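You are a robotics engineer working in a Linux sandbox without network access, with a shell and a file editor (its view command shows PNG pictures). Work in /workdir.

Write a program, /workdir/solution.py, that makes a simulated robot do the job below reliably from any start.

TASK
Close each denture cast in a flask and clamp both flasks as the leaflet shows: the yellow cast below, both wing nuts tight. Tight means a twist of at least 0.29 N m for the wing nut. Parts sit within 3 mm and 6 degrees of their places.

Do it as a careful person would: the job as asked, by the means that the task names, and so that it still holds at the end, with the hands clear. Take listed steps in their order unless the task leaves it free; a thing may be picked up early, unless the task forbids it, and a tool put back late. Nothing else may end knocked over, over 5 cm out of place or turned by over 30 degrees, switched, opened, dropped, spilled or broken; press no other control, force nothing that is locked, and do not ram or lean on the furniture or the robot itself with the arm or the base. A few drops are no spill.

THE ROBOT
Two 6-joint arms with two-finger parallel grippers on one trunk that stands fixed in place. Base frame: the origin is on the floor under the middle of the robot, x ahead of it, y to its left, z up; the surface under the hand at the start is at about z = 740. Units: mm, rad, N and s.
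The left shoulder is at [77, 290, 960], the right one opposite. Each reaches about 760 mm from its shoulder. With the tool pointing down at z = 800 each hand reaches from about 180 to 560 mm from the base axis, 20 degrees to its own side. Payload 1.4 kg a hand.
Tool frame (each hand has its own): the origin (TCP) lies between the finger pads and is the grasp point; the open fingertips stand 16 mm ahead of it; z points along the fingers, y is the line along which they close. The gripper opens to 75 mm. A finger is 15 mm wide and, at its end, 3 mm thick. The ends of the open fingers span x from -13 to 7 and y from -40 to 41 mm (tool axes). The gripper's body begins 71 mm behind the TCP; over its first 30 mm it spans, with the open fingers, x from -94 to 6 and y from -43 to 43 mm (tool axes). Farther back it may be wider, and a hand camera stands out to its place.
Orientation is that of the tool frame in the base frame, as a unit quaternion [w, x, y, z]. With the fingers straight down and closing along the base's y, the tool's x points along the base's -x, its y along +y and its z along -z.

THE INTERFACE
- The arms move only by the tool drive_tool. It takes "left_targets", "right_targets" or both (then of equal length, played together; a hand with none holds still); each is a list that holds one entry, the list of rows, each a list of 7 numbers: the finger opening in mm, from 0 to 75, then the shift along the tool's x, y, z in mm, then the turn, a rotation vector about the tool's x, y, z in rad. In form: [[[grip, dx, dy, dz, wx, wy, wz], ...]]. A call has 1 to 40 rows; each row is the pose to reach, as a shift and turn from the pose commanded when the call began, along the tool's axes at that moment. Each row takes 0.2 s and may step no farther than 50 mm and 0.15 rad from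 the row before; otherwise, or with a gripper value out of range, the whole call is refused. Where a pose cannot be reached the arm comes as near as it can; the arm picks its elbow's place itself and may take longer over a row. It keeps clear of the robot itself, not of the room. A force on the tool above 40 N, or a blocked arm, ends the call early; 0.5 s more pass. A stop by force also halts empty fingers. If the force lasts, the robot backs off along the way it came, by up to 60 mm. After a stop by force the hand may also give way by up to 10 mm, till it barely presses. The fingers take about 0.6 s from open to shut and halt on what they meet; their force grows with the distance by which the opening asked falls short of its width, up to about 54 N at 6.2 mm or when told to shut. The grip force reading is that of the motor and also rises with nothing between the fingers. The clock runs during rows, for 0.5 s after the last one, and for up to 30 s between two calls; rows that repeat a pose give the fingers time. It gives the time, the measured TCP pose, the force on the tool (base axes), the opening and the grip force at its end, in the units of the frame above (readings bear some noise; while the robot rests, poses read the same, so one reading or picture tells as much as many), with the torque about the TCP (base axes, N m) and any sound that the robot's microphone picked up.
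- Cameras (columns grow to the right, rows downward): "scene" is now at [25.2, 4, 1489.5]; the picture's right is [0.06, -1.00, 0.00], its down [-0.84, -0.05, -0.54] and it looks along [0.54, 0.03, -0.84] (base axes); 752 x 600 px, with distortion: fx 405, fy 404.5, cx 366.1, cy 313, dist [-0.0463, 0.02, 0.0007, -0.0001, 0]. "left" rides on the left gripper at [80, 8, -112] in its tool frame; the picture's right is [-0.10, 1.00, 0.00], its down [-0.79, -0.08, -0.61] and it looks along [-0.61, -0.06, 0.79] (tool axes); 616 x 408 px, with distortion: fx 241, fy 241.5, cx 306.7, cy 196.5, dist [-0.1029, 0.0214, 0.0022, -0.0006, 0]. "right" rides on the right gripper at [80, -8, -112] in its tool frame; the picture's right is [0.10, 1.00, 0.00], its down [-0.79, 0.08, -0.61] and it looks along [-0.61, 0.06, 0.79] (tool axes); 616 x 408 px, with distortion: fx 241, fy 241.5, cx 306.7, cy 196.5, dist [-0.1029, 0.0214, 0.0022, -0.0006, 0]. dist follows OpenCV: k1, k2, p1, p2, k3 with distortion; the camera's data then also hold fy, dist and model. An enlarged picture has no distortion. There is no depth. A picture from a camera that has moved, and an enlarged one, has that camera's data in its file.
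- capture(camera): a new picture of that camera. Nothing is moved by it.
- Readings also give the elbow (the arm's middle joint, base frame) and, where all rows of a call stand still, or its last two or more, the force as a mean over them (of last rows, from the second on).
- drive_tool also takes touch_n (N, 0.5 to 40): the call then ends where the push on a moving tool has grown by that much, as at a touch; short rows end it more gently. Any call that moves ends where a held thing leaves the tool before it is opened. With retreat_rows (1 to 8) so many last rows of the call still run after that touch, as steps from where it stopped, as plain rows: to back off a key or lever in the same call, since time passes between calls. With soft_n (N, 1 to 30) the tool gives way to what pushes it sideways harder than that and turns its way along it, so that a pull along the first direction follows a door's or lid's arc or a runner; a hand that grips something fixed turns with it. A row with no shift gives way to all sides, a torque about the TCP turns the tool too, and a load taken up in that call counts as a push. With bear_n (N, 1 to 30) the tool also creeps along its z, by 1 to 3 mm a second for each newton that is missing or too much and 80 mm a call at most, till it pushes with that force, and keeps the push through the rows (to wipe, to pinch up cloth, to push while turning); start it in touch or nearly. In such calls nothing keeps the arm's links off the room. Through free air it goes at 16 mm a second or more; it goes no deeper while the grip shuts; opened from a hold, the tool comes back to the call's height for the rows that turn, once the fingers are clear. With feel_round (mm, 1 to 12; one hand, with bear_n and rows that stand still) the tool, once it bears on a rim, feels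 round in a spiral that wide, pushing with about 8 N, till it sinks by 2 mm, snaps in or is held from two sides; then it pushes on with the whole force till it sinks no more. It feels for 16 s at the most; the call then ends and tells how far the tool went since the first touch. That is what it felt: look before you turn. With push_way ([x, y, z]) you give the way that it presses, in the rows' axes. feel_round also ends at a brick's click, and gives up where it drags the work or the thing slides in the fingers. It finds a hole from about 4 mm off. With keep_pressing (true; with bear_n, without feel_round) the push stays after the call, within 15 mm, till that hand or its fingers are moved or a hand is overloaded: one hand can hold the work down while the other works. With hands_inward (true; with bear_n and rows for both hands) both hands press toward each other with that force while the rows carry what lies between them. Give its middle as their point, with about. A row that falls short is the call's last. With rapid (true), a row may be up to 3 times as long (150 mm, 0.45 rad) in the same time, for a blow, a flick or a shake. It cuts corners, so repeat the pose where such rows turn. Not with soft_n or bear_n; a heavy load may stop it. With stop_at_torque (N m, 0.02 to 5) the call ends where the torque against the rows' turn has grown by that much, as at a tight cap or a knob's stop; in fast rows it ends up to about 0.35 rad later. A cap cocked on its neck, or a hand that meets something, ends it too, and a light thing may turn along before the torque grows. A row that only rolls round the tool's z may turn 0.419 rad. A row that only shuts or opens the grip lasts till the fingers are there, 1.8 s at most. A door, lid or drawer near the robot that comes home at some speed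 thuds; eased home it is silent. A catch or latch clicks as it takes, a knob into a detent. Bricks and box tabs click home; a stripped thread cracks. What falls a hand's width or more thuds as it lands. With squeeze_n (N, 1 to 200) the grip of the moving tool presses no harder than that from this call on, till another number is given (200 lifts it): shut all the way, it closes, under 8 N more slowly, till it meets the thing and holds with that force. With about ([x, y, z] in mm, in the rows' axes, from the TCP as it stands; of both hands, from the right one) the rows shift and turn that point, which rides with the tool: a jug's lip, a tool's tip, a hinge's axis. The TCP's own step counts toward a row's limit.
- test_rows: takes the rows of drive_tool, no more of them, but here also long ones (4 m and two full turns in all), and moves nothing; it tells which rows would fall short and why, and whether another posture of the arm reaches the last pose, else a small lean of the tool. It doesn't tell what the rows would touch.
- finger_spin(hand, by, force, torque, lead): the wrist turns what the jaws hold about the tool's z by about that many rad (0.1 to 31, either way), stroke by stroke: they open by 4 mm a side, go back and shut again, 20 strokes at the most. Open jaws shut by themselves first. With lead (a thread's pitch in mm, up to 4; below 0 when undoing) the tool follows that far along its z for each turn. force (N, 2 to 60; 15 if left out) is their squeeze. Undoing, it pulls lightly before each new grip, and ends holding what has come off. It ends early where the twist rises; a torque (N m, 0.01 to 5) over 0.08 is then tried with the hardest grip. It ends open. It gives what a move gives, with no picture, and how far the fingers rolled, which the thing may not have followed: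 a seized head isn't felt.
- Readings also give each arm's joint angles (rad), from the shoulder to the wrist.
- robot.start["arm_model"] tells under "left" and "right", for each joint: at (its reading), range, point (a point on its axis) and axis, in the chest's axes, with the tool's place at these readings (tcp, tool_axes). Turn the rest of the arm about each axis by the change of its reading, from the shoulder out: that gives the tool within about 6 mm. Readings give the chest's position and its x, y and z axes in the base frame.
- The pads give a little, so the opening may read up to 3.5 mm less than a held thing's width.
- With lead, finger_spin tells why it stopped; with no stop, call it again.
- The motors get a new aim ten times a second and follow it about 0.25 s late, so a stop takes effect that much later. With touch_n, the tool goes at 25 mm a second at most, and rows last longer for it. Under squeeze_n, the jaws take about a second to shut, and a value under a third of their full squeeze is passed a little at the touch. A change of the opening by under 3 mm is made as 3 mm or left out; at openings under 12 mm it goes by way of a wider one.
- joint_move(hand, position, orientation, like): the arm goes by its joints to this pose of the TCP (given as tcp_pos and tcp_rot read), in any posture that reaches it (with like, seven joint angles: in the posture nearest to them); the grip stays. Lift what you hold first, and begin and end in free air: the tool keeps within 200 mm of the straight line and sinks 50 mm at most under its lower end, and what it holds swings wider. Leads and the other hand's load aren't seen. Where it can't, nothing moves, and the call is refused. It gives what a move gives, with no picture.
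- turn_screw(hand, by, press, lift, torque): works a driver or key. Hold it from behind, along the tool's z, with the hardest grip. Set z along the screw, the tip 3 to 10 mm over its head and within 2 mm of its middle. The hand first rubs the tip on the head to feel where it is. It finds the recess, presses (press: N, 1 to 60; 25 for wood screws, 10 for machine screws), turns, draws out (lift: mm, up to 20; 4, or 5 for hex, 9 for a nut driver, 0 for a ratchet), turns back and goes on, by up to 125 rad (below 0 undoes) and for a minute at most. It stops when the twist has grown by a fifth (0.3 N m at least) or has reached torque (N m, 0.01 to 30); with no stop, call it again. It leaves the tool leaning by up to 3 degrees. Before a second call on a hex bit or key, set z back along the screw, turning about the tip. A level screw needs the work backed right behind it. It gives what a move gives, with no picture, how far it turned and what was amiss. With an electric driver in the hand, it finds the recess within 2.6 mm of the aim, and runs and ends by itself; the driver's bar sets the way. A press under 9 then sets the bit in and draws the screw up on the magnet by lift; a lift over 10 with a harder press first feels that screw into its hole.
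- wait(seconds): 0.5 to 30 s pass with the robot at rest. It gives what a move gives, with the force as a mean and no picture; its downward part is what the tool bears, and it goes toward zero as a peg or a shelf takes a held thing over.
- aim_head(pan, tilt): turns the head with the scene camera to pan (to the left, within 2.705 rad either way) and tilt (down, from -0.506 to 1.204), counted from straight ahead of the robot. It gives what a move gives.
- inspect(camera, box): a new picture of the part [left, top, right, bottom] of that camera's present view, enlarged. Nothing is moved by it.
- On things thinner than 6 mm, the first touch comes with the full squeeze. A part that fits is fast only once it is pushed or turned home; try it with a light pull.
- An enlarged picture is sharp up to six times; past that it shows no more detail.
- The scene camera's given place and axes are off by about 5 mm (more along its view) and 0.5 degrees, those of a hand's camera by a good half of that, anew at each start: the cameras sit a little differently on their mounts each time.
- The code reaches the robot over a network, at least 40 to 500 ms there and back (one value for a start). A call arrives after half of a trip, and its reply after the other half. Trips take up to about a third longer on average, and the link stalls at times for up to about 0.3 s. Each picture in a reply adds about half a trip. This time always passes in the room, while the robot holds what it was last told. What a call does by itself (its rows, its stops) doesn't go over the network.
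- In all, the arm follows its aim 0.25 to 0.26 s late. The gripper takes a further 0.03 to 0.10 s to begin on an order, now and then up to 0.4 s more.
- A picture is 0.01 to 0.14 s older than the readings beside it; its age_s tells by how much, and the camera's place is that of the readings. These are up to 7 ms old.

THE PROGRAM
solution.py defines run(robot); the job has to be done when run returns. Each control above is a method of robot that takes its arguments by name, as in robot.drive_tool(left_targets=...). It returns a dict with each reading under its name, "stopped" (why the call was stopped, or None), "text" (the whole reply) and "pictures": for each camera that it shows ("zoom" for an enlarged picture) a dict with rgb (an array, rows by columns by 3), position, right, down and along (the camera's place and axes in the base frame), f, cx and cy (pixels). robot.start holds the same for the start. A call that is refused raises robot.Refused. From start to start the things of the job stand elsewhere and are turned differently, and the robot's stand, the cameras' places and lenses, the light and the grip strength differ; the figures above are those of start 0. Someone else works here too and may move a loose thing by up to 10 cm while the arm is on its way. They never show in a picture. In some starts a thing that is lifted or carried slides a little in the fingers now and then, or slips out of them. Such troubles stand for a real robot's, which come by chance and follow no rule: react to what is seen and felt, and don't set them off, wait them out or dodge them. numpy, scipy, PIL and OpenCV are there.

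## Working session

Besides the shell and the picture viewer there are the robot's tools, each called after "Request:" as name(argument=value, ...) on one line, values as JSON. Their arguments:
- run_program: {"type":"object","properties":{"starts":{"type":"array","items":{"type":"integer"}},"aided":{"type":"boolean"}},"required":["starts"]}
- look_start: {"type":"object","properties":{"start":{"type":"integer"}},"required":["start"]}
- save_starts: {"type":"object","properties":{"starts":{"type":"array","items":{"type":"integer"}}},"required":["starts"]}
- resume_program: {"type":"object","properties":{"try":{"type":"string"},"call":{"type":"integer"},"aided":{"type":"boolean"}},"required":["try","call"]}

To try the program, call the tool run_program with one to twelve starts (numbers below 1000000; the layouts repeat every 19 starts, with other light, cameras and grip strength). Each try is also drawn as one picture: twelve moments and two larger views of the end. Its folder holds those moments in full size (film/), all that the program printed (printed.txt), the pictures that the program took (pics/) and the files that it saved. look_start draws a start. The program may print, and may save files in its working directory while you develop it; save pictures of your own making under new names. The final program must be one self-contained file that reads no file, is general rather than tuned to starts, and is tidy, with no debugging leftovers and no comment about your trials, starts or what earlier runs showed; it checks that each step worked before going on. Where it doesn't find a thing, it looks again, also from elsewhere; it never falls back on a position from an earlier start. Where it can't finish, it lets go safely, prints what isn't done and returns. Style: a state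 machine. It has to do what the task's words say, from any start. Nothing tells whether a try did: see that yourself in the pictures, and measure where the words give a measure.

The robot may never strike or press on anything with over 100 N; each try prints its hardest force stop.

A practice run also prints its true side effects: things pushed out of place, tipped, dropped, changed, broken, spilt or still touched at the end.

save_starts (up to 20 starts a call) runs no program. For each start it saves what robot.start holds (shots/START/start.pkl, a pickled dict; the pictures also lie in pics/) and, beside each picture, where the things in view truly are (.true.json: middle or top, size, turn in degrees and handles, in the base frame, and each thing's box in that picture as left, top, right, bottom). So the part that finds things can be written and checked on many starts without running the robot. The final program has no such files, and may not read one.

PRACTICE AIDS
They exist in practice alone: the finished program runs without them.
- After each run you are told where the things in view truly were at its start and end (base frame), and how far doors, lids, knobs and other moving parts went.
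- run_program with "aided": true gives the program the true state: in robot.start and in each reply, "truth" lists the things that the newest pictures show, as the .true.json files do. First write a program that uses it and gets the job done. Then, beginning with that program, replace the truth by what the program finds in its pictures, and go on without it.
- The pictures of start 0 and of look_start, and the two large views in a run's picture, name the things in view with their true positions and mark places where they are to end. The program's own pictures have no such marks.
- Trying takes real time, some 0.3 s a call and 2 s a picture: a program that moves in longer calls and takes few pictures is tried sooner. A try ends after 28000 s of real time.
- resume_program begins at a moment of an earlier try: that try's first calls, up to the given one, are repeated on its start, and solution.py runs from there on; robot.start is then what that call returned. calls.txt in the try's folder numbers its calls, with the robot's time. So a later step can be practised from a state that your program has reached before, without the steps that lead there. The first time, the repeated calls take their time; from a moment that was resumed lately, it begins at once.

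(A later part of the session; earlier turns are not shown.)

```bash
sed -n 1000,1560p /workdir/solution.py
```

```text
def hand_room(side, T, opening, cloud):
    """The distance from the hand above its fingertips to the points and to the table."""
    local = apply(inv(T), cloud)
    local = local[norm(local - (-20, 0, -100), axis=1) < 190]
    hulls = HOUSING + CAMERAS[side]
    room = min(hull.distance(local) for hull in hulls)
    roots = block(-90, 6, -opening / 2 - 24, opening / 2 + 24, -71, -62)
    corners = np.vstack([hull.corners for hull in hulls] + [roots])
    local[:, 1] = abs(local[:, 1]) - opening / 2
    return min(room, FINGER_ROOT.distance(local) + 3, apply(T, corners)[:, 2].min() - TABLE)


def link_room(side, q, cloud):
    """The distance from the forearm and the wrist to the points."""
    (_, elbow, forearm, wrist), _ = links(side, q)
    outward = rot_z(q[0]) @ rot_y(q[1] + q[2] + q[3] - math.pi)[:, 0]
    cloud = cloud[cloud[:, 2] > min(forearm[2], wrist[2], wrist[2] + 45 * outward[2]) - LINK_RADIUS - 40]
    room = 60.0
    for a, b in ((elbow, forearm), (forearm, wrist), (wrist, wrist + 45 * outward)):
        along = np.clip((cloud - a) @ (b - a) / ((b - a) @ (b - a)), 0, 1)
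        room = min(room, norm(cloud - a - along[:, None] * (b - a), axis=1).min(initial=999) - LINK_RADIUS)
    return room


def travel_room(arm, q, cloud):
    """The distance from the arm, and from what it holds, to the points and to the table."""
    T = arm.tool(q)
    cloud = cloud[(cloud[:, 2] > TABLE + 60) | (abs(cloud - T[:3, 3]).max(1) < (220 if T[2, 3] < TABLE + 170 else 0))]
    tips = apply(T, block(-6, 6, -arm.grip / 2 - 3, arm.grip / 2 + 3, 15, 16))
    opening = max(arm.grip, arm.opening)
    room = min(finger_room(T, opening, cloud), hand_room(arm.side, T, opening, cloud),
               link_room(arm.side, q, cloud), tips[:, 2].min() - TABLE)
    if arm.held:
        carried, hull = T @ arm.hold, arm.held.shape.hull
        room = min(room, hull.distance(apply(inv(carried), cloud)), apply(carried, hull.corners)[:, 2].min() - TABLE)
    return room


# ---------------------------------------------------------------- grasps


class Grasp:
    """A tool pose in a part's frame, with the part's width there and the opening to come and go with.

    The closing fingers may turn the part; closed is the tool's pose after that.
    """

    def __init__(self, spot, heading, pitch, width, play, cost=0.0, fit_to_place=True, turn=0.0):
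        R = rot_z(heading) @ rot_y(-pitch) @ DOWN
        lowest = (FINGER_TIP.corners * (1, 0, 1) @ R[2]).min()
        self.T = pose(R, (*(spot[:2] - 10 * R[:2, 2]), spot[2] - lowest))
        self.closed, self.depth = pose(rot_z(-turn)) @ self.T, spot[2]
        self.width, self.opening = width, min(width + 2 * play, 75.0)
        self.pitch, self.cost = pitch, cost + 2.5 * abs(pitch)
        self.fit_to_place = fit_to_place and abs(pitch) < rad(25)


def pinches(kind):
    """Where a part can be pinched: fingertip spot, closing direction, width, play, cost, fitness for placing."""
    across, along = math.pi / 2, 0.0
    if kind in ('ring', 'bottom'):
        wall, z = (3.9, 17.0) if kind == 'ring' else (7.1, 14.5)
        for a, b in zip(FLASK, np.roll(FLASK, -1, 0)):
            length, way = norm(b - a), unit(b - a)
            inward = np.array([-way[1], way[0]])
            for offset in [] if length < 20 else [0] if length < 60 else [0, -10, 10, -20, 20]:
                spot = (a + b) / 2 + offset * way + wall / 2 * inward
                cost = 0.4 * (length < 30) + abs(offset) / 50
                yield (*spot, z), math.atan2(inward[1], inward[0]), wall, 8, cost, True
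    elif kind == 'lid':
        yield (0, 0, 2), along, 14, 7.5, 0, True
        for sign in (1, -1):
            yield (38.4 * sign, 7, 2), along, 18.7, 8, 1, False
            yield (18 * sign, 28.4, 2), across, 24.8, 8, 1, False
    elif kind in ('plate', 'yoke'):
        for x in (0, -12, 12, -25, 25, -45, 45):
            yield (x, 0, 1.5), across, 48 if kind == 'plate' else 26, 10, abs(x) / 25, abs(x) < 20
    elif kind.endswith('cast'):
        yield (0, 13, 14.5), along, 61, 7, 0, True
        yield (0, 13, 15.5), along, 61, 3.5, 1.5, False
        yield (0, -4.5, 14), across, 48, 9, 1.5, False
    elif kind == 'spring':
        for heading in np.arange(12) * math.pi / 12:
            yield (0, 0, 11), heading, 20.6, 10, 0, True
            yield (0, 0, 18), heading, 20.6, 10, 0.5, False
    elif kind == 'nut':
        yield (0, 0, 3), across, 20, 10, 0, True
        yield (0, 0, 13), along, 47.4, 9, 1, False
        for sign in (1, -1):
            yield (17 * sign, 0, 11), across, 4, 10, 0.7, False


# Further grasps, each as the fingers' pitch in degrees and the height of their tips.
SPRING_ON_ITS_SIDE = ((-65, -1), (-90, -13), (90, 6), (65, 8))
NUT_AT_ARMS_LENGTH = ((44, 3), (50, 3), (52, 5), (54, 7.6))


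def all_grasps(kind):
    for spot, closing, width, play, cost, fit in pinches(kind):
        for heading in (closing - math.pi / 2, closing + math.pi / 2):
            for pitch in np.radians([0, -10, 10, -20, 20, -30, 30, -38, 38, 44, 50, 55, 58]):
                yield Grasp(spot, heading, pitch, width, play, cost, fit and (kind != 'nut' or not pitch))
    if kind == 'spring':
        for heading, (pitch, z) in itertools.product(np.radians(range(0, 360, 15)), SPRING_ON_ITS_SIDE):
            yield Grasp((0, 0, z), heading, rad(pitch), 20.6, 10, 0, False)
    if kind == 'nut':
        askews = np.radians([17, -17, 35, -35, 52, -52])
        for heading, askew, (pitch, z) in itertools.product((0, math.pi), askews, NUT_AT_ARMS_LENGTH):
            turn = askew - np.clip(askew, -rad(18), rad(18))
            play, cost = 10 + 15 * abs(turn), 1.5 + 2 * abs(turn)
            yield Grasp((0, 0, z), heading + askew, rad(pitch), 20, play, cost, False, turn)


def grasps_of(kind):
    cloud = SHAPES[kind].cloud

    def fits(grasp):
        fingers = finger_room(grasp.T, grasp.opening, cloud[cloud[:, 2] > grasp.depth - 0.5])
        hand = hand_room(1, shift(z=TABLE) @ grasp.T, grasp.opening, cloud + TABLE * UP)
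        return fingers > 1 and (hand > 3 or abs(grasp.pitch) > rad(60))

    return sorted(filter(fits, all_grasps(kind)), key=lambda grasp: grasp.cost)


GRASPS = {kind: grasps_of(kind) for kind in SHAPES if kind != 'clamp'}


# ---------------------------------------------------------------- finding parts on the table

CELL = 2.5
GRID = np.stack(np.meshgrid(np.arange(150, 900, CELL), np.arange(-800, 650, CELL), indexing='ij'), -1)
WITHIN_REACH = np.min([norm(GRID - (60, 300 * side), axis=2) for side in (1, -1)], 0) < 780
MAIN_COLOUR = {'clamp': SLATE, 'bottom': BRASS, 'ring': BRASS, 'lid': BRASS, 'yellow cast': GUM, 'blue cast': GUM,
               'plate': STEEL, 'yoke': RED, 'spring': GREEN, 'nut': (110, 110, 113)}
# The turn after which a part looks the same again.
PERIOD = {'plate': math.pi, 'yoke': math.pi, 'nut': math.pi, 'spring': 1e-3}
# The tilts, in degrees, at which a part may come to rest after a fall: on its side, or leaning on something.
TILTS = {'clamp': (), 'nut': (), 'spring': (90,)}
LEANING = (14, 28, 45)
ON_TABLE = (0.1, 0.05, 0.05)


def disc(radius):
    n = 2 * int(radius / CELL) + 1
    return cv2.getStructuringElement(cv2.MORPH_ELLIPSE, (n, n))


def cell_of(xy):
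    return tuple(np.clip(np.round((np.asarray(xy)[..., :2] - GRID[0, 0]) / CELL).astype(int), 0,
                         np.array(GRID.shape[:2]) - 1).T)


def from_above(views, known=()):
    """The table as seen from above, relative to the bench's colour; NaN where hidden or known."""
    points = np.dstack([GRID, np.full(GRID.shape[:2], TABLE + 10)])
    above, nearest = np.full(points.shape, np.nan), np.full(GRID.shape[:2], np.inf)
    for view in views:
        pixels = view.project(points)
        seen = view.shows(pixels.reshape(-1, 2)).reshape(nearest.shape)
        rgb = view.sample(pixels)
        some = rgb[seen & WITHIN_REACH]
        if len(some) < 200:
            continue
        low, high = np.percentile(some.min(1), (60, 90))
        view.bench = np.median(some[(some.min(1) >= low) & (some.min(1) <= high)], 0)
        rgb /= view.bench
        light = cv2.morphologyEx(cv2.medianBlur(rgb.min(2) * seen, 5), cv2.MORPH_CLOSE, np.ones((41, 41)))
        rgb /= np.clip(cv2.blur(light, (15, 15)), 0.7, 1.2)[..., None]
        off_centre = np.where(seen, abs(pixels / view.size - 0.5).max(2), np.inf)
        better = off_centre < nearest
        above[better], nearest[better] = rgb[better], off_centre[better]
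    covered = np.zeros(nearest.shape, np.uint8)
    for body in known:
        cloud = body.cloud[body.cloud[:, 2] < views[0].T[2, 3] - 60]
        covered[cell_of(views[0].on_level(views[0].project(cloud), TABLE + 10))] = 1
    above[ndimage.binary_fill_holes(cv2.dilate(covered, disc(9)))] = np.nan
    return above


def unlike_bench(above):
    return np.clip(norm(contrast(200 * above, np.full(3, 200.0)), axis=2) / 0.12 - 0.5, 0, 1)


def candidates(above, kind):
    """Places where the part's colour shows with bare bench around it, the best first."""
    shape = SHAPES[kind]
    tint = contrast(200 * above, np.array(MAIN_COLOUR[kind]) * 0.9)
    hue = norm(contrast(np.array(MAIN_COLOUR[kind]), np.array(BENCH))[1:])
    unlike = np.nan_to_num(unlike_bench(above), nan=0.15)
    like = np.nan_to_num(np.exp(-norm(tint / (0.6, 0.2 + 0.6 * hue, 0.2 + 0.3 * hue), axis=2) ** 2)) * unlike
    half = shape.high[:2] - shape.middle[:2] + (0, 5)
    span = CELL * np.arange(-int(half.max() / CELL) - 12, int(half.max() / CELL) + 13)
    offsets = np.stack(np.meshgrid(span, span, indexing='ij'), -1)
    response = np.zeros(like.shape)
    for yaw in np.arange(0, math.pi, rad(15 if half[0] > 60 else 180)):
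        beyond = norm(np.maximum(abs(offsets @ rot_z(yaw)[:2, :2]) - half + 10, 0), axis=2) - 10
        inner, outer = (beyond < 0) * 1.0, (abs(beyond - 20) < 8) * 1.0
        response = np.maximum(response, cv2.filter2D(like, -1, inner / inner.sum())
                              * (1 - 1.3 * cv2.filter2D(unlike, -1, outer / outer.sum())))
    response = ndimage.gaussian_filter(response, 2)
    peaks = (response == ndimage.maximum_filter(response, int(1.5 * half[0] / CELL))) & (response > 0.04) & WITHIN_REACH
    return GRID[peaks][np.argsort(-response[peaks])]


def best_view(views, point):
    return min(views, key=lambda view: abs(view.project(point) / view.size - 0.5).max())


def filling(view, body, others):
    """The share of a body's area that shows in its colours."""
    pixels = view.project(body.cloud[::1 + len(body.shape.cloud) // 400])
    _, colour = trace(view, [body, *others], pixels)
    seen = view.sample(pixels[None])[0] / view.bench * BENCH
    hue = norm(contrast(colour, np.array(BENCH))[:, 1:], axis=1)[:, None]
    miss = contrast(seen, colour)
    dark = (colour.max(1) < 140) | (miss[:, 0] < 0) & (body.kind == 'plate')
    tolerance = (0.2, 0.1, 0.1) + 0.4 * hue + np.outer(dark, (0.3, 0, 0))
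    return float(np.mean(np.exp(-norm(miss / tolerance, axis=1) ** 2) * view.shows(pixels)))


def levelled(T, z=TABLE):
    return flat(T[0, 3], T[1, 3], yaw_of(T), z)


def resting(shape, R, xy):
    """The pose at which a shape with the attitude R touches the table, its middle over xy."""
    return pose(R, (*xy - R[:2] @ shape.middle, TABLE - (shape.hull.corners @ R[2]).min()))


def lay_flat(body, slack):
    """Lays a part on the table, upright or on its side, if it is no farther than the slack from that."""
    excess = wrap(tilt_of(body.T), math.pi / 2)
    T = resting(body.shape, rot(excess * unit(np.cross(body.T[:3, 2], UP))) @ body.T[:3, :3], body.middle[:2])
    near = max(abs(excess) * body.shape.radius, body.T[2, 3] - T[2, 3]) < slack
    if near:
        body.move(T)
    return near


def attitudes(kind, fallen):
    """The orientations in which a part is looked for; of a lying spring's ends, the near one counts as its top."""
    for tilt in np.radians([0, *(TILTS.get(kind, LEANING) if fallen else ())]):
        for way in np.linspace(0, 2 * math.pi, 1 + int(24 * math.sin(tilt)), endpoint=False):
            for yaw in np.arange(0, PERIOD.get(kind, 2 * math.pi), rad(12 if SHAPES[kind].radius < 70 else 6)):
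                if not (kind == 'spring' and tilt and math.cos(way) > 0):
                    yield rot_z(way) @ rot_y(tilt) @ rot_z(yaw - way)


def match(view, kind, xy, others, fallen):
    """The best fit of a part near a place, with the share of its edges that show."""
    shape, leaning = FROM_AFAR[kind], fallen and kind not in TILTS
    grain = norm(view.T[:3, 3] - (*xy, TABLE)) / view.f
    scale = int(2 ** np.clip(round(math.log2(min(4.0, shape.radius / 10) / grain)), 0, 3))
    steps = np.arange(-24, 25, 3.0) if fallen else np.arange(-16, 17, 3.0)
    steps = np.stack(np.meshgrid(steps, steps, 0), -1).reshape(-1, 3)

    def in_line(R, point):
        height = apply(resting(shape, R, xy), shape.middle)[2]
        return resting(shape, R, view.on_level(view.project(point), height)[:2])

    def fit(body):
        pairs, seed = [(view, body)], body.T
        if leaning:
            sweep(pairs, body, information((4, 4, 7, 6, 6, 6)), others)
            refine(pairs, {body: (seed, information([9] * 6))}, others, (4, 3, 2))
        else:
            sweep(pairs, body, information((2, 2, *ON_TABLE, 5)), others, 200)
            refine(pairs, {body: (body.T, information((5, 5, 3, 0.1, 0.1, 5)))}, others, (3, 2))
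        share, seen = support(pairs, others)
        above_table = body.cloud[:, 2].min() > TABLE - 9
        return above_table * share * seen / (seen + 3) * math.sqrt(filling(view, body, others)), body

    found = []
    for R in attitudes(kind, fallen):
        body = Body(kind, in_line(R, (*xy, TABLE + shape.middle[2])), shape)
        edges = Edges(view, body, others if fallen else (), 150)
        if len(edges) > 8:
            score = edges.score(view.project(apply(body.T, edges.points)[:, None] + steps), scale)
            body.move(shift(*steps[score.argmax()]) @ body.T)
            found.append((score.max() / (edges.weights.sum() + 3), body))
    for count in (12, 4, 2) if fallen else (4,):
        found = [fit(body) for _, body in sorted(found, key=lambda item: -item[0])[:count]]
    share, body = max(found, key=lambda item: item[0], default=(0, None))
    return share, body and Body(kind, body.T if leaning else in_line(body.T[:3, :3], body.middle))


def overlap(body, others):
    clouds = (np.vstack([other.cloud, other.middle]) for other in others)
    return any(body.shape.hull.distance(apply(inv(body.T), cloud)) < -4 for cloud in clouds)


def search(views, kinds, known, fallen=False):
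    """Finds parts of these kinds, one for each entry, apart from the known ones: upright, or however they lie."""
    above = from_above(views, known)
    fits = []
    for kind in dict.fromkeys(kinds):
        rivals = sum(MAIN_COLOUR[other] == MAIN_COLOUR[kind] for other in kinds)
        for xy in candidates(above, kind)[:rivals + (1 if fallen else 3)]:
            view = best_view(views, np.array([*xy, TABLE]))
            fits.append(match(view, kind, xy, known, False))
            if fallen and fits[-1][0] < 0.7:
                share, body = match(view, kind, xy, known, True)
                fits.append((share - 0.05, body))
    found, wanted = [], list(kinds)
    for share, body in sorted(fits, key=lambda fit: -fit[0]):
        if share > 0.42 and body.kind in wanted and not overlap(body, [*known, *found]):
            wanted.remove(body.kind)
            found.append(body)
    return found


def tidy_up(views, bodies):
    """Fits the head camera and the parts together, with the parts flat on the table."""
    camera = views[0].camera
    priors = {body: (levelled(body.T), information((20, 20, *ON_TABLE, 10))) for body in bodies}
    priors[camera] = (camera.T, information((3, 3, 7, 0.5, 0.5, 0.3)))
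    refine([(best_view(views, body.middle), body) for body in bodies], priors, bodies, (3, 3, 2))
    for body in bodies:
        body.move(levelled(body.T))


def chart(views, bodies):
    """How far each cell lies within the free table, and points on what else stands there."""
    above = from_above(views, bodies)
    unlike = unlike_bench(above)
    bare, marked = cv2.morphologyEx(np.uint8(unlike < 0.3), cv2.MORPH_OPEN, disc(20)), np.uint8(unlike > 0.6)
    for body in bodies:
        centre = tuple(int(k) for k in cell_of(body.middle)[::-1])
        cv2.circle(bare, centre, int(0.5 * body.shape.radius / CELL), 1, -1)
        cv2.circle(marked, centre, int(40 / CELL), 0, -1)
    labels, _ = ndimage.label(cv2.dilate(bare, disc(30)))
    bare &= labels == np.bincount(labels[bare > 0]).argmax()
    table = cv2.fillConvexPoly(np.zeros_like(bare), cv2.convexHull(cv2.findNonZero(bare)), 1)
    marked = cv2.morphologyEx(marked & cv2.erode(table, disc(12)), cv2.MORPH_CLOSE, np.ones((15, 15)))
    marked = cv2.morphologyEx(marked, cv2.MORPH_OPEN, np.ones((9, 25)))
    labels, count = ndimage.label(cv2.dilate(marked, disc(45)))
    for label in range(1, count + 1):
        cv2.fillConvexPoly(marked, cv2.convexHull(cv2.findNonZero(marked & (labels == label))), 1)
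    rim = GRID[(marked > cv2.erode(marked, disc(3))) & (GRID[..., 0] > 500)]
    rim = thinned(level(rim, 0), 12)[:, :2]
    eye = views[0].T[:2, 3]
    leaning = [level(rim + 0.2 * z * unit(rim - eye), TABLE + z) for z in range(0, 280, 14)]
    return CELL * ndimage.distance_transform_edt(np.pad(table & ~marked, 1))[1:-1, 1:-1], np.vstack(leaning)
# ---------------------------------------------------------------- what is known, and how it is kept true

# The leaflet's steps: the part, the height of its seat, and how far above that its guide begins.
STEPS = [('bottom', 13.7, 4), ('yellow cast', 19.7, 7), ('ring', 35.6, 5), ('lid', 62.3, 5),
         ('bottom', 72.8, 0), ('blue cast', 78.8, 7), ('ring', 94.7, 5), ('lid', 121.4, 5),
         ('plate', 131.9, 63.9), ('spring', 141.7, 54.1), ('spring', 141.7, 54.1), ('yoke', 171.7, 24.1),
         ('nut', 192.6, 3.2), ('nut', 192.6, 3.2)]
FLASK_STEPS = 4


class Bench:
    """The table: the clamp with what rides on it, the loose parts, the room between them, and failed grasps."""

    def __init__(self):
        self.clamp, self.loose, self.botched = None, [], []
        self.free, self.tall = None, np.empty((0, 3))

    @property
    def stack(self):
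        return [self.clamp, *self.clamp.riders] if self.clamp else []

    @property
    def bodies(self):
        return self.stack + self.loose

    def cloud(self, *without):
        return np.vstack([SHOULDER_PLATE, self.tall] + [body.cloud for body in self.bodies if body not in without])

    def pile(self):
        """The loose parts that lie high on the clamp, from the lowest up."""
        return sorted((part for part in self.loose if part.T[2, 3] > TABLE + 65), key=lambda part: part.T[2, 3])

    def missing(self):
        kinds = ['clamp'] + [kind for kind, _, _ in STEPS]
        for body in self.bodies:
            kinds.remove(body.kind)
        return kinds

    def add(self, bodies):
        for body in bodies:
            if body.kind == 'clamp':
                self.clamp = body
            else:
                self.loose.append(body)


def track(view, body, scene, spread):
    """Follows a body that may have shifted on the table; false if the view shows that it is gone."""
    pairs, before = [(view, one) for one in [body, *body.riders]], body.T
    if support(pairs, scene)[1] < 10:
        return True
    info = information((spread, spread, *ON_TABLE, spread))
    sweep(pairs, body, info, scene, int(150 * spread))
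    refine(pairs, {body: (body.T, information((spread, spread, 2, 0.1, 0.1, spread)))}, scene, (3, 2))
    share, _ = support(pairs, scene)
    step = gap(body.T, before) * (1, 1, 0, 0, 0, 1)
    found = share > (0.3 if norm(step * (1, 1, 0, 0, 0, body.shape.radius)) < 3 else 0.45)
    body.move(nudged(before, step) if found else before)
    return found


class Eyes:
    """Takes pictures, and corrects the bench and the arms by them."""

    def __init__(self, robot, bench):
        self.robot, self.bench = robot, bench
        self.lenses = dict(robot.start['pictures'])
        self.head, self.head_error = robot.start['head pan, tilt'], np.eye(4)

    def whole(self, name, camera):
        return View(self.robot.capture(camera=name)['pictures'][name], camera)

    def enlarged(self, name, camera, points, margin=10):
        lens = self.lenses[name]
        local, size = apply(inv(camera.T), points), np.array(lens['rgb'].shape[1::-1])
        xy = np.clip(local[:, :2] / np.maximum(local[:, 2:], 10), -1.3, 1.3)
        square = (xy ** 2).sum(1, keepdims=True)
        k1, k2 = (0, 0) if lens.get('dist') is None else lens['dist'][:2]
        pixels = (lens['cx'], lens['cy']) + lens['f'] * xy * (1 + k1 * square + k2 * square ** 2)
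        low = np.clip(pixels.min(0) - margin, 0, size - 70)
        high = np.clip(pixels.max(0) + margin, low + 70, size)
        box = [int(edge) for edge in (*low, *high)]
        return View(self.robot.inspect(camera=name, box=box)['pictures']['zoom'], camera)

    def survey(self, turn=0.0):
        """Goes over the table with the head's camera; returns the spots where the colour of a missing part shows."""
        bench, stated = self.bench, stated_pose(self.lenses['scene'])
        if turn:
            self.robot.aim_head(pan=self.head[0] + turn, tilt=self.head[1])
            stated = stated_pose(self.robot.capture(camera='scene')['pictures']['scene'])
        camera = Frame(stated @ self.head_error)
        areas = [block(260, 800, y - 260, y + 260, TABLE, TABLE) for y in (-500, -90, 320)]
        views = [self.enlarged('scene', camera, area) for area in areas]
        if turn:
            self.robot.aim_head(pan=self.head[0], tilt=self.head[1])
        if bench.clamp:
            view = best_view(views, bench.clamp.middle)
            found = any(track(view, bench.clamp, bench.bodies, spread) for spread in (5, 15, 40))
            if not (found or bench.clamp.riders):
                bench.clamp = None
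            elif FLASK_STEPS < len(bench.clamp.riders) <= 2 * FLASK_STEPS:
                self.review_upper_flask(view)
        bench.loose = [part for part in bench.loose if track(best_view(views, part.middle), part, bench.bodies, 5)]
        bench.add(search(views, bench.missing(), bench.bodies))
        if bench.free is None and bench.bodies:
            tidy_up(views, bench.bodies)
            self.head_error = inv(stated) @ camera.T
            bench.free, bench.tall = chart(views, bench.bodies)
        return [xy for kind in dict.fromkeys(bench.missing())
                for xy in candidates(from_above(views, bench.bodies), kind)[:2]]

    def review_upper_flask(self, view):
        """Nothing guides the upper flask: if it is off its place, its parts count as loose again."""
        clamp = self.bench.clamp
        flask = Frame(clamp.riders[FLASK_STEPS].T, clamp.riders[FLASK_STEPS:])
        before = flask.T
        self.fit_part(view, flask, information((1, 1, 0.01, 0.005, 0.005, 1)), (2, 7, 18), 0.55, 0.4)
        miss = gap(flask.T, clamp.T)
        if norm(miss[:2]) < 3 and abs(miss[5]) < rad(5.5):
            flask.move(before)
        else:
            print('the upper flask has been pushed aside')
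            del clamp.riders[FLASK_STEPS:]
            self.bench.loose += flask.riders

    def hand(self, arm):
        """The hand's camera where the readings put it, with the hand's bodies as its riders."""
        tool = arm.tool()
        riders = [Body('finger', tool @ shift(y=sign * arm.opening / 2), FINGERS[sign]) for sign in FINGERS]
        riders.append(Body('palm', tool, PALM))
        if arm.held:
            arm.held.move(tool @ arm.hold)
            riders.append(arm.held)
        return Frame(tool @ arm.mount, riders)

    def calibrate(self, arm):
        """Finds how the camera sits on its hand, from the open fingers; false unless both fit well."""
        camera = self.hand(arm)
        fingers, camera.riders = camera.riders[:2], []
        view = self.enlarged(arm.name, camera, apply(arm.tool(), block(-8, 8, -45, 45, -25, 22)), 12)
        pairs, stated = [(view, finger) for finger in fingers], camera.T

        def fit(step):
            camera.move(shift(*step * arm.tool()[:3, 2]) @ stated)
            sweep(pairs, camera, information((3, 3, 3, 0.2, 0.2, 0.2)), fingers, 4000)
            refine(pairs, {camera: (stated, information((2.5, 2.5, 2.5, 0.2, 0.2, 0.2)))}, fingers, (6, 4, 3))
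            return min(support([pair], fingers)[0] for pair in pairs), True

        found = best_of(map(fit, (0, -6, 6, -12, 12)), [camera], 0.7, 0.45)
        arm.mount = inv(arm.tool()) @ camera.T
        return bool(found)

    def locate(self, arm, view, bodies, loose=()):
        """Fits a hand's camera to the bodies; those in loose may have shifted a little."""
        camera, (T, covariance, _) = view.camera, arm.camera()
        scene, pairs = self.bench.bodies + camera.riders, [(view, body) for body in bodies]

        def fit(widening):
            info = np.linalg.inv(covariance + widening * np.linalg.inv(information((1.5, 1.5, 1, 0.3, 0.3, 0.3))))
            sweep(pairs, camera, info, scene, 1200, 240)
            priors = {camera: (T, np.linalg.inv(widening * covariance))}
            priors.update({body: (body.T, information((1.5, 1.5, *ON_TABLE, 1.5))) for body in loose})
            H = refine(pairs, priors, scene, (4, 3, 2), 300)
            share, seen = support(pairs, scene)
            return share * (seen > 12), np.linalg.inv(H)[:6, :6] / widening

        remaining = best_of(map(fit, (1, 3, 9)), [camera, *loose], 0.42, 0.28) if bodies else None
        if remaining is not None:
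            arm.learn(camera.T, remaining)
        return remaining is not None

    def follow(self, view, part):
        """Fits a part that is about to be taken; false if it is gone."""
        if lay_flat(part, 1.5):
            return track(view, part, self.bench.bodies + view.camera.riders, 4)
        found = self.fit_part(view, part, information(np.ones(6)), (2, 5, 8), 0.6, 0.42)
        lay_flat(part, 3)
        return found

    def look_around(self, arm, part=None):
        """Takes a hand's bearings from all it sees, follows a part that has shifted, and looks for lost ones."""
        bench, view = self.bench, self.whole(arm.name, self.hand(arm))
        near = [body for body in bench.bodies
                if norm(body.middle - view.T[:3, 3]) < 420 and view.shows(view.project(body.cloud[::20])).any()]
        found = self.locate(arm, view, near, [body for body in near if body in bench.loose])
        if part and not self.follow(view, part):
            found = False
            if part in bench.loose:
                bench.loose.remove(part)
        if bench.missing() and not any(rider.kind in SHAPES for rider in view.camera.riders):
            bench.add(search([view], bench.missing(), bench.bodies + view.camera.riders, fallen=True))
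        return found

    def look_at(self, arm, bodies, points):
        """Takes a hand's bearings from these bodies in a close view of the points."""
        view = self.enlarged(arm.name, self.hand(arm), points)
        found = self.locate(arm, view, bodies)
        return view if found else None

    def overlook(self, arm):
        """Takes a hand's bearings from how the head's camera shows its load over the clamp."""
        stack, hand, (T, covariance, _) = self.bench.stack, self.hand(arm), arm.camera()
        head = Frame(stated_pose(self.lenses['scene']) @ self.head_error)
        view = self.enlarged('scene', head, np.vstack([arm.held.cloud, stack[0].cloud]), 4)
        scene, seat, load = self.bench.bodies + hand.riders, [(view, body) for body in stack], [(view, arm.held)]
        priors = {hand: (T, np.linalg.inv(covariance)), head: (head.T, information((2, 2, 5, 0.15, 0.15, 0.3)))}
        sweep(seat, head, priors[head][1], scene)
        sweep(load, hand, priors[hand][1] / 4, scene)
        H = refine(seat + load, priors, scene, (4, 3, 2), 300)
        if min(support(seat, scene)[0], support(load, scene)[0]) < 0.2:
            return False
        arm.learn(hand.T, np.linalg.inv(H)[:6, :6])
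        return True

    def fit_part(self, view, part, info, spreads, good, enough):
        """Fits a part, or a frame of parts, within ever wider spreads; false if the view does not show it there."""
        scene, before = self.bench.bodies + view.camera.riders, part.T
```

```bash
sed -n 1560,2100p /workdir/solution.py
```

```text
        scene, before = self.bench.bodies + view.camera.riders, part.T
        pairs = [(view, body) for body in part.riders or [part]]

        def fit(spread):
            sweep(pairs, part, info / spread ** 2, scene)
            refine(pairs, {part: (before, info / spread ** 2)}, scene, (4, 3, 2))
            return support(pairs, scene)[0], True

        found = best_of(map(fit, spreads), [part], good, enough)
        return bool(found)

    def feel_out(self, arm, view):
        """Fits the held part in its hand; false if the view does not show it there."""
        part, tool = arm.held, view.T @ inv(arm.mount)
        lever = np.cross(np.eye(3), tool[:3, 3] - part.T[:3, 3]).T
        at_tool = np.kron(np.eye(2), tool[:3, :3].T) @ np.block([[np.eye(3), lever], [np.zeros((3, 3)), np.eye(3)]])
        part.move(tool @ arm.hold)
        info = at_tool.T @ information((1.5, 0.7, 1.5, 1.2, 2, 1.2)) @ at_tool
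        found = self.fit_part(view, part, info, (1, 2.5, 5), 0.42 if part.kind == 'spring' else 0.55, 0.34)
        arm.hold = inv(tool) @ part.T
        return found


# ---------------------------------------------------------------- planning

PARKED = {side: np.array([1.15 * side, -0.1, 1.75, 1.2, 0.0, 0.0]) for side in (1, -1)}
RELEASE = 6.0
HALF_STROKE = rad(100)


class Trouble(Exception):
    """A step did not work out."""


def stepping_stones(arm, q):
    """Postures above and behind a posture."""
    T = arm.tool(q)
    out = arm.outward(T[:3, 3])
    for (back, up), way in itertools.product(((0, 35), (0, 80), (60, 25), (120, 25), (90, 90), (0, 150), (60, 220)),
                                             (out, np.array([1.0, 0, 0]))):
        tipped = (nudged(T, np.r_[up * UP - back * way, pitch * np.cross(out, UP)]) for pitch in (0, 0.2, 0.45, 0.8))
        stone = next((stone for stone in map(arm.joints, tipped) if leeway(stone) > 0.02), None)
        if stone is not None and (back or way is out):
            yield stone


def low_stones(arm, goal, chance):
    """Postures round about the way to a goal that keep the load near the table, and others right above them."""
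    for share in np.clip(chance.uniform(-0.3, 1.5, 130), 0, 1):
        T = arm.tool(arm.q + share * (goal - arm.q))
        place = T[:3, 3] + chance.normal(0, (75, 75, 0))
        turn = np.cross(arm.outward(T[:3, 3]), arm.outward(place))[2] + chance.normal(0, 0.25)
        T = pose(rot_z(turn) @ T[:3, :3], place)
        height = apply(T @ arm.hold, arm.held.shape.hull.corners)[:, 2].min() - TABLE
        for drop in [height - chance.choice((28, 28, 60))] + [0] * int(share in (0, 1) and height > 70):
            stone = arm.nearest(shift(z=-drop) @ T)
            if leeway(stone) > 0.02:
                yield stone


def peril(bench, part, starts):
    """For the straight lines between the starts, how badly the part would land if it slipped on its way."""
    tops = np.zeros(GRID.shape[:2], np.float32)
    cloud = bench.cloud()
    np.maximum.at(tops, cell_of(cloud[cloud[:, 0] > 200]), cloud[cloud[:, 0] > 200, 2] - TABLE)
    tops = cv2.dilate(tops, disc(part.shape.high[1] + 8))
    shares = np.linspace(0.05, 0.95, 8)[:, None]
    points = (starts[:, None, None] * (1 - shares) + starts[:, None] * shares).reshape(-1, 3)
    height, below = np.maximum(points[:, 2] - TABLE, 0), tops[cell_of(points)]
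    near_edge = np.clip(50 + 0.25 * height - bench.free[cell_of(points)], 0, None) / 12
    risk = height / 70 + near_edge + 1.0 * (below > 0) + 12 * (below > height + 5)
    return risk.reshape(len(starts), len(starts), -1).mean(2)


def clearance_test(arm, ends, cloud, margin):
    """A test whether a posture is clear of a cloud: by the margin, or near the ends about as well as those are."""
    rooms = [(arm.tool(q)[:3, 3], travel_room(arm, q, cloud)) for q in ends]

    def test(q):
        place = arm.tool(q)[:3, 3]
        needs = [min(room - 2.5 + 0.12 * norm(place - end), max(room - 3, 9) + 0.2 * max(norm(place - end) - 80, 0))
                 for end, room in rooms]
        return travel_room(arm, q, cloud) > min(margin, *needs)

    return test


def way_to(arm, goal, bench, cloud, margin=18.0, low=True):
    """Postures to go through to a goal, clear of the cloud; what is carried stays low and over the table if it can."""
    chance, low = np.random.default_rng(int(margin)), low and arm.held
    between = arm.q + chance.uniform(0, 1, (80, 1)) * (goal - arm.q)
    between += chance.normal((0, -0.25, 0, 0.2, 0, 0), (0.25, 0.25, 0.3, 0.25, 0.1, 0.4), (80, 6))
    nodes = np.array([arm.q, goal, *stepping_stones(arm, arm.q), *stepping_stones(arm, goal),
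                      *[q for q in between if leeway(q) > 0.02], *(low_stones(arm, goal, chance) if low else ())])
    uppermost = [np.vstack([part.cloud for part in bench.stack[1:][-2:]])] if bench.stack[1:] else []
    tests = [clearance_test(arm, nodes[:2], points, margin) for points in [cloud, *uppermost]]

    def clear(q):
        return all(test(q) for test in tests)

    nodes = nodes[[k < 2 or clear(q) for k, q in enumerate(nodes)]]
    places = np.array([arm.tool(q)[:3, 3] for q in nodes])
    lengths = norm(places[:, None] - places, axis=2) + 120 * norm(nodes[:, None] - nodes, axis=2)
    costs, checked = 150 + lengths, set()
    if low:
        feet = np.array([apply(arm.tool(q) @ arm.hold, arm.held.shape.middle * (1, 1, 0)) for q in nodes])
        costs += 1.5 * (norm(feet[:, None] - feet, axis=2) + 40) * peril(bench, arm.held, feet)
    for _ in range(700):
        route, before = [1], dijkstra(costs, indices=0, return_predecessors=True)[1]
        if before[1] < 0:
            break
        while route[0]:
            route.insert(0, before[route[0]])
        for a, b in zip(route, route[1:]):
            samples = chance.permutation(np.linspace(nodes[a], nodes[b], 3 + int(lengths[a, b] / 14))[1:-1])
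            if (a, b) not in checked and not all(map(clear, samples)):
                costs[a, b] = costs[b, a] = np.inf
                break
            checked.add((a, b))
        else:
            return nodes[route[1:]]
    if low and before[1] >= 0:
        return way_to(arm, goal, bench, cloud, margin, low=False)
    if margin > 5:
        return way_to(arm, goal, bench, cloud, margin / 2)
    raise Trouble('no clear way for the arm')


def raised(T, height):
    """A tool pose moved up along the faces of its pads."""
    return shift(*height * unit(UP - T[2, 1] * T[:3, 1])) @ T


def awkwardness(arm, T, opening, cloud, rise=45.0):
    """How badly a tool pose suits an arm that comes from above; infinite if not at all."""
    poses, postures = [T, raised(T, rise)], []
    lowest = (FINGER_TIP.corners * (1, 0, 1) @ T[2, :3]).min() + T[2, 3] - abs(T[2, 1]) * opening / 2
    if abs(T[2, 1]) > 0.8 or lowest < TABLE:
        return np.inf
    for T in poses:
        postures.append(arm.joints(T))
        if leeway(postures[-1]) < 0.02:
            return np.inf
    near, room = cloud[abs(cloud - T[:3, 3]).max(1) < 330], 99.0
    for T, q in zip(poses, postures):
        room = min(room, finger_room(T, opening, near) + 5, hand_room(arm.side, T, opening, near),
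                   link_room(arm.side, q, near))
        if room < 6:
            return np.inf
    roll, lean, cramp = abs(postures[0][5]), abs(postures[0][4]), max(0.12 - min(map(leeway, postures)), 0)
    return 0.15 * roll + 0.5 * lean + max(16 - room, 0) / 5 + 8 * cramp + 1.5 * stretch(postures[0])


def heading_from(arm, T):
    """How far a downward tool is turned from pointing its camera at the shoulder."""
    out = arm.outward(T[:3, 3])
    return wrap(yaw_of(T @ pose(DOWN)) - math.atan2(out[1], out[0]))


class Move:
    """A part, the arm and grasp to take it with, and where it goes: to its seat, or elsewhere on the table."""

    def __init__(self, cost, part, arm, grasp, goal=None, to_seat=False):
        self.cost, self.part, self.arm, self.grasp, self.goal, self.to_seat = cost, part, arm, grasp, goal, to_seat


def by_cost(moves):
    return sorted((move for move in moves if move.cost < np.inf), key=lambda move: move.cost)


def pickups(bench, arms, part):
    cloud, poses = bench.cloud(part), [(grasp, part.T @ grasp.T) for grasp in GRASPS[part.kind]]

    def failures(T):
        return sum(norm(gap(T, other) * (1, 1, 1, 40, 40, 40)) < 18 for other in bench.botched)

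    return by_cost(Move(grasp.cost + failures(T) + awkwardness(arm, T, grasp.opening, cloud), part, arm, grasp)
                   for arm in arms for grasp, T in poses)


def seats(bench):
    """The poses at which the next part may go on."""
    placed = bench.clamp.riders
    kind, height, _ = STEPS[len(placed)]
    if kind in ('spring', 'nut'):
        posts = [bench.clamp.T @ shift(x, 0, height) for x in POSTS]
        yaws = np.arange(0, 2 * math.pi, rad(15 if kind == 'nut' else 45))
        return [post @ pose(rot_z(yaw)) for post in posts for yaw in yaws
                if not any(other.kind == kind and norm(other.T[:2, 3] - post[:2, 3]) < 30 for other in placed)]
    below = bench.clamp if kind in ('bottom', 'plate', 'yoke') else [part for part in placed if part.kind != kind
                                                                     and not part.kind.endswith('cast')][-1]
    return [levelled(below.T, TABLE + height) @ pose(rot_z(yaw)) for yaw in np.arange(0, 6, PERIOD.get(kind, 7))]


def seating(bench, move, cloud):
    """The move carried on to the best of the seats."""
    kind, _, entry = STEPS[len(bench.clamp.riders)]
    arm, grasp = move.arm, move.grasp
    goals = [goal for goal in seats(bench)
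             if kind != 'nut' or rad(70) < heading_from(arm, goal @ grasp.T) < HALF_STROKE]
    costs = [(awkwardness(arm, goal @ grasp.T, grasp.width + RELEASE, cloud, entry + 15), goal) for goal in goals]
    cost, goal = min(costs, key=lambda item: item[0], default=(np.inf, None))
    return Move(move.cost + 1.5 * cost, move.part, arm, grasp, goal, True)


def resting_places(bench, part, R, cloud, keep_clear, liking):
    """Free poses on the table with the attitude R, in the order of their spots' liking."""
    shape = part.shape
    spots = GRID[::12, ::12][bench.free[::12, ::12] > 35]
    taken = cKDTree(np.vstack([cloud[cloud[:, 2] < TABLE + 100], keep_clear])[:, :2])
    spots = spots[taken.query(spots)[0] > shape.high[1] + 22]
    for T in part.places[-3:]:
        spots = spots[norm(spots - T[:2, 3], axis=1) > 10]
    rest = shift(z=-TABLE) @ resting(shape, R, np.zeros(2))
    rim = thinned(apply(rest, shape.cloud) * (1, 1, 0), 8)
    for spot in spots[np.argsort(liking(spots))][:90]:
        poses = [flat(*spot, turn) for turn in np.arange(0, 2 * math.pi, rad(30))]
        yield [T @ rest for T in poses if taken.query(apply(T, rim)[:, :2])[0].min() > 22
               and bench.free[cell_of(apply(T, rim))].min() > 12]


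def relay(bench, part, starts, ends, cloud, keep_clear, lying=False):
    """A move to a place on the table from which one of the ends, if any are given, can take the part on."""
    def liking(spots):
        handy = np.min([abs(norm(spots - (60, 300 * move.arm.side), axis=1) - 380) for move in ends or starts], 0)
        near_edge = np.maximum(95.0 - bench.free[cell_of(spots)], 0)
        return norm(spots - part.T[:2, 3], axis=1) + 3 * np.maximum(handy - 60, 0) + 4 * near_edge

    def cost_at(T, moves):
        within_reach = (move for move in moves if leeway(move.arm.joints(T @ move.grasp.closed)) > 0.05)
        return next(((move.cost + cost, move) for move in itertools.islice(within_reach, 5)
                     for cost in [awkwardness(move.arm, T @ move.grasp.closed, move.grasp.opening, cloud)] if cost < 2),
                    (np.inf, None))

    found, R = [], part.T[:3, :3] if lying else rot_z(yaw_of(part.T))
    for rank, poses in enumerate(resting_places(bench, part, R, cloud, keep_clear, liking)):
        for T in poses:
            onward = cost_at(T, ends)[0] if ends else 0
            cost, start = cost_at(T, starts) if onward < np.inf else (np.inf, None)
            if start:
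                found.append(Move(2 + len(part.places) + cost + onward + 0.03 * rank, part, start.arm, start.grasp, T))
        if len(found) > 12:
            break
    return by_cost(found)[:1]


def around(body, margin):
    """Points that keep other parts at a distance from a body."""
    return thinned((thinned(body.cloud * (1, 1, 0), 12)[:, None] + circle(margin, 0, n=8)).reshape(-1, 3), 8)


def removal(bench, arms, part, keep_clear):
    """The best move that takes a part to a free place on the table, or None."""
    starts = pickups(bench, arms, part)
    return next(iter(relay(bench, part, starts, [], bench.cloud(part), keep_clear) if starts else []), None)


def next_move(bench, arms):
    """The best way to bring the leaflet's next part to its seat, or nearer to it."""
    kind = STEPS[len(bench.clamp.riders)][0]
    parts = [part for part in bench.loose if part.kind == kind]
    starts = {part: pickups(bench, arms, part) for part in parts}
    direct = []
    for part in parts:
        cloud = bench.cloud(part)
        for start in [start for start in starts[part] if start.grasp.fit_to_place][:40]:
            if start.cost < min([move.cost for move in direct], default=np.inf):
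                direct.append(seating(bench, start, cloud))
    direct = by_cost(direct)[:1]
    if direct and direct[0].cost < 3.5:
        return direct[0]
    cloud, keep_clear = bench.cloud(*parts), around(bench.clamp, 45)
    grasps = [grasp for grasp in GRASPS[kind] if grasp.fit_to_place][:4 if kind == 'spring' else 80]
    ends = by_cost(seating(bench, Move(grasp.cost, None, arm, grasp), cloud) for arm in arms for grasp in grasps)
    ends = [end for end in ends if end.cost < ends[0].cost + 1.5]
    for onward in (ends, []):
        moves = by_cost(direct + [move for part in parts if starts[part]
                                  for move in relay(bench, part, starts[part], onward, bench.cloud(part), keep_clear)])
        if moves:
            return moves[0]
    for part in parts:
        if starts[part] and tilt_of(part.T) > rad(70):
            righting = [Move(0, part, arm, grasp) for arm in arms for grasp in GRASPS[kind]
                        if -rad(60) < grasp.pitch < -rad(35) and abs((part.T @ grasp.T)[2, 1]) < 0.14]
            for move in relay(bench, part, starts[part], righting, bench.cloud(part), keep_clear, lying=True):
                return move
    return None


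def vantage(arms, spot, cloud):
    """The best move of an empty hand to where its camera shows a spot on the table, or None."""
    moves = []
    for arm, pitch, distance in itertools.product(arms, np.radians([0, 20, 40]), (130, 190, 260)):
        out = arm.outward(np.r_[spot, TABLE])
        T = pose(rot_z(math.atan2(out[1], out[0])) @ rot_y(-pitch) @ DOWN, (*spot, TABLE)) @ shift(x=-30, z=-distance)
        moves.append(Move(awkwardness(arm, T, 75, cloud, 0) + distance / 100, None, arm, None, T))
    return next(iter(by_cost(moves)), None)


# ---------------------------------------------------------------- bringing the clamp within reach

POST_GRIP_HEIGHT, POST_GRIP_DEPTH, POST_GRIP_PITCH = 100.0, 10.0, rad(68)


def post_reach(T):
    """How far the farther of a clamp's posts is from the shoulder on its side."""
    posts = sorted(apply(T, [(x, 0, 0) for x in POSTS])[:, :2], key=lambda post: -post[1])
    return max(norm(post - (60, 300 * side)) for post, side in zip(posts, (1, -1)))


def post_grip(arm, post, splay):
    out = arm.outward(post)
    heading = math.atan2(out[1], out[0]) - arm.side * splay
    return pose(rot_z(heading) @ rot_y(-POST_GRIP_PITCH) @ DOWN, post) @ shift(z=POST_GRIP_DEPTH)


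class Drag:
    """Both hands pull the clamp by its posts to a goal; they are splayed while one post is behind the other."""

    def __init__(self, bench, arms, goal, splay):
        self.arms, self.goal, self.splay, start = arms, goal, splay, bench.clamp.T
        self.posts = dict(zip(arms, sorted(POSTS, key=lambda x: -apply(goal, (x, 0, 0))[1])))
        step = gap(goal, start)
        shares = np.linspace(0, 1, 3 + int(norm(step[:3]) / 25 + 4 * abs(step[5])))
        self.poses = [nudged(start, share * step) for share in shares]
        self.lane = np.vstack([around(Body('clamp', T), 6) for T in self.poses])
        lane = cKDTree(self.lane[:, :2])
        self.blockers = [part for part in bench.loose
                         if lane.query(part.cloud[:, :2])[0].min() < 14 or self.room(part.cloud) < 10]
        self.apart = min(hand_room(arm.side, grips[arm], 50, hand_points(other, grips[other], 50))
                         for grips in map(self.grips, self.poses) for arm, other in (arms, arms[::-1]))
        self.cost = (len(self.blockers) + abs(step[5]) + splay + norm(step[:3]) / 200
                     + max(post_reach(goal) - 375, 0) / 10 + max(38 - self.apart, 0) / 6)

    def grips(self, T):
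        return {arm: post_grip(arm, apply(T, (x, 0, POST_GRIP_HEIGHT)), self.splay * abs(T[0, 0]))
                for arm, x in self.posts.items()}

    def room(self, cloud):
        return min(hand_room(arm.side, grip @ shift(z=-back), 50, cloud) for T in self.poses[::2] + self.poses[-1:]
                   for arm, grip in self.grips(T).items() for back in (0, 30))

    def possible(self):
        """Whether the arms reach all the way, clear of each other and of the other's post."""
        for T in self.poses:
            grips = self.grips(T)
            for arm, other in (self.arms, self.arms[::-1]):
                post = apply(T, [(self.posts[other], 0, z) for z in range(0, 200, 5)])
                cloud = np.vstack([post, hand_points(other, grips[other], 50), SHOULDER_PLATE])
                if leeway(arm.joints(grips[arm])) < 0.02 or hand_room(arm.side, grips[arm], 50, cloud) < 12:
                    return False
        return True


def plan_drag(bench, arms):
    drags = []
    for yaw, y in itertools.product((-math.pi / 2, math.pi / 2), (0, -20, 20)):
        goals = [flat(x, y, yaw) for x in range(345, 420, 5) if bench.free[cell_of((x, y))] > 50]
        if goals and abs(wrap(yaw - yaw_of(bench.clamp.T))) < rad(130):
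            splays = (0, 0.2, 0.4) if abs(bench.clamp.T[0, 0]) > 0.6 else (0,)
            drags += [Drag(bench, arms, goals[0], splay) for splay in splays]
    return next((drag for drag in by_cost(drags) if drag.possible()), None)


def clearing_move(bench, arms, drag):
    """The best move that takes a part out of the clamp's lane."""
    keep_clear = np.vstack([drag.lane, around(Body('clamp', drag.goal), 45)]
                           + [hand_points(arm, grip, 50) for T in drag.poses for arm, grip in drag.grips(T).items()])
    keep_clear = keep_clear[keep_clear[:, 2] < TABLE + 55]
    blockers = sorted(drag.blockers, key=lambda part: part.T[0, 3])
    return next(filter(None, (removal(bench, arms, part, keep_clear) for part in blockers)), None)


class Rake:
    """Fingertips set down behind a part that lies too far to be taken draw it nearer."""

    def __init__(self, arm, part, way, pitch, length):
        self.arm, self.part, self.way, self.pitch, self.length = arm, part, way, pitch, length
        self.opening = 60.0 if part.shape.radius > 70 else 25.0

    def start(self):
        """The tool's pose behind the part."""
        middle = self.part.middle
        beyond = ((self.part.cloud - middle) @ self.way).max() + 8 + 9 * math.tan(self.pitch)
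        spot = (middle + beyond * self.way) * (1, 1, 0) + (TABLE + 3) * UP
        return Grasp(spot, math.atan2(self.way[1], self.way[0]), self.pitch, 0, 0).T

    def cost(self, cloud):
        lane = np.linspace(0, self.length + 20, 4)[:, None] * self.way
        others = cKDTree(cloud[cloud[:, 2] < TABLE + 30, :2])
        rooms = [others.query(self.part.cloud[:, :2] - step[:2])[0].min() for step in lane]
        if min(rooms) < min(rooms[0], 15):
            return np.inf
        worst = max(awkwardness(self.arm, shift(*-step) @ self.start(), self.opening, cloud) for step in lane)
        return self.length / 100 + self.pitch + worst


def plan_rake(bench, arms, part):
    cloud, rakes = bench.cloud(part), []
    for arm in arms:
        out = arm.outward(part.middle)
        ways = [rot_z(turn) @ out for turn in (0, -0.35, 0.35)]
        if part.shape.radius > 70:
            ways.append(part.T[:3, 1] * np.sign(part.T[:3, 1] @ out))
        for way in ways:
            surplus = norm(part.middle[:2] - (60, 300 * arm.side)) - 450
            for pitch, length in itertools.product(np.radians([30, 38, 45, 52]), (surplus, surplus / 2)):
                if way @ out > 0.7 and 20 < length < 300:
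                    rake = Rake(arm, part, way, pitch, length)
                    askew = abs(way @ part.T[:3, 0]) * (part.shape.radius > 70)
                    rakes.append((rake.cost(cloud) + 3 * askew + 4 * (length < surplus), rake))
    cost, rake = min(rakes, key=lambda item: item[0], default=(np.inf, None))
    return rake if cost < np.inf else None
# ---------------------------------------------------------------- what the hands do

SQUEEZE = {'yellow cast': 25, 'blue cast': 25, 'spring': 25}
# Twists beyond the wrist's friction, N m; the job asks for 0.29.
SNUG, NEARLY_TIGHT, TIGHT = 0.12, 0.42, 0.5
NUT_OPENING, NUT_GRIP_HEIGHT, THREAD_PITCH, YOKE_TOP = 62.0, 21.0, 1.5, 183.3
SHAKES = np.array([(3, 0, 0, 0, -0.02, 0), (-3, 0, 0, 0, 0.02, 0), (0, 3, 0, 0.02, 0, 0.01),
                   (0, -3, 0, -0.02, 0, -0.01), (0, 0, 0, 0, 0, 0)])


def weighing(*spread):
    return np.sqrt(information(spread))


class Screw:
    """A nut on its post, the arm that turns it, and the last and the greatest twist that it resisted with."""

    def __init__(self, arm, nut):
        self.arm, self.nut = arm, nut
        self.heading, self.twist, self.most, self.idle = heading_from(arm, arm.tool()), 0.0, 0.0, []

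    def grip(self, heading):
        """The tool's pose on the nut at a heading."""
        if self.arm.held:
            return self.nut.T @ pose(rot_z(heading - self.heading)) @ inv(self.arm.hold)
        return self.nut.T @ pose(rot_z(heading - self.wings()) @ DOWN, NUT_GRIP_HEIGHT * UP)

    def wings(self):
        out = self.arm.outward(self.nut.T[:3, 3])
        return yaw_of(self.nut.T) - math.atan2(out[1], out[0])

    def start_over(self):
        """Sets the heading to the earliest one of a stroke that is in line with the wings."""
        self.heading = HALF_STROKE - (HALF_STROKE - self.wings()) % math.pi

    def advance(self, heading):
        angle = heading - self.heading
        self.nut.move(self.nut.T @ pose(rot_z(angle), (0, 0, THREAD_PITCH * angle / (2 * math.pi))))
        self.heading = heading

    def height(self):
        return self.nut.T[2, 3] - TABLE - YOKE_TOP

    def feel(self, reading):
        """Takes in a reading of the twist; while the nut runs free, that is the wrist's friction."""
        self.twist = max(reading - np.median(self.idle), self.twist - 0.15)
        if self.height() > 3:
            self.idle.append(reading)
        elif self.height() < 1.5:
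            self.most = max(self.most, self.twist)

    def step(self, twist):
        """How far to turn before feeling the twist again."""
        if max(self.twist, self.most) > 0.08:
            return rad(np.clip(50 * (twist - max(self.twist, self.most)), 8, 20))
        return rad(100 if self.height() > 1.5 else 50)


class Hands:
    """The arms' skills.  Each raises Trouble if its check fails."""

    def __init__(self, robot):
        self.bench, self.drive = Bench(), Drive(robot)
        self.eyes, self.arms = Eyes(robot, self.bench), self.drive.arms

    def other(self, arm):
        return self.arms[arm is self.arms[0]]

    def travel(self, arm, goal, short=0.0):
        """Goes round what is in the way to a posture or tool pose, or stops that far short of it."""
        goal = arm.nearest(goal) if goal.ndim == 2 else goal
        if leeway(goal) < -0.03:
            raise Trouble('a pose is out of reach')
        other = self.other(arm)
        cloud = np.vstack([self.bench.cloud(), hand_points(other, other.tool(), other.opening)])
        doubt = math.sqrt(np.trace(arm.camera(goal)[1][:3, :3]))
        stops = [arm.q, *way_to(arm, goal, self.bench, cloud, 15 + doubt)]
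        end = arm.tool(goal)[:3, 3]
        while short and len(stops) > 1 and norm(arm.tool(stops[-1])[:3, 3] - end) < short:
            step = stops[-2] - stops[-1]
            stops[-1:] = [stops[-1] + 0.03 * unit(step)] if norm(step) > 0.03 else []
        legs = [swing(arm, a, b) for a, b in zip(stops, stops[1:])]
        if legs:
            self.drive.follow({arm: np.vstack([np.vstack([leg, leg[-1]]) for leg in legs])[:-1]})

    def park(self, *arms):
        for arm in arms:
            if norm(arm.q - PARKED[arm.side]) > 0.2:
                self.travel(arm, PARKED[arm.side])

    def slide(self, arm, T, stride=12.0, free=True):
        self.drive.follow({arm: straight(arm, T, stride)}, free)

    def rise(self, arm, height):
        self.slide(arm, shift(z=height) @ arm.tool(), free=False)

    def settle(self, arm, T, weights, tries=3):
        for _ in range(tries):
            tool = arm.tool()
            step = correction(arm.q, arm.motion(tool[:3, 3]), gap(T, tool), weights)
            if not step.any():
                break
            self.drive.follow({arm: (arm.q + step)[None]})

    def let_go(self, arm, opening):
        """Opens the hand without strain in the arm; returns what it held."""
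        part, arm.held, arm.load_sag = arm.held, None, np.zeros(6)
        part.move(arm.tool() @ arm.hold)
        self.drive.relax([arm])
        self.drive.grip([arm], min(opening, 75.0))
        return part

    def scout(self, spot):
        """Looks for lost parts round a spot on the table with a hand's camera."""
        move = vantage(self.arms, spot, self.bench.cloud())
        if move:
            self.park(self.other(move.arm))
            move.arm.grip = 75.0
            self.travel(move.arm, move.goal)
            self.eyes.look_around(move.arm)

    def approach(self, arm, part, grasp):
        """Brings the open fingers round a part."""
        eyes = self.eyes
        clearance = part.cloud[:, 2].max() + 9 - apply(part.T @ grasp.T, (0, 0, 16))[2]
        self.slide(arm, raised(part.T @ grasp.T, clearance))
        if not eyes.look_at(arm, [part], around_hand(arm, part)):
            eyes.look_around(arm, part)
```

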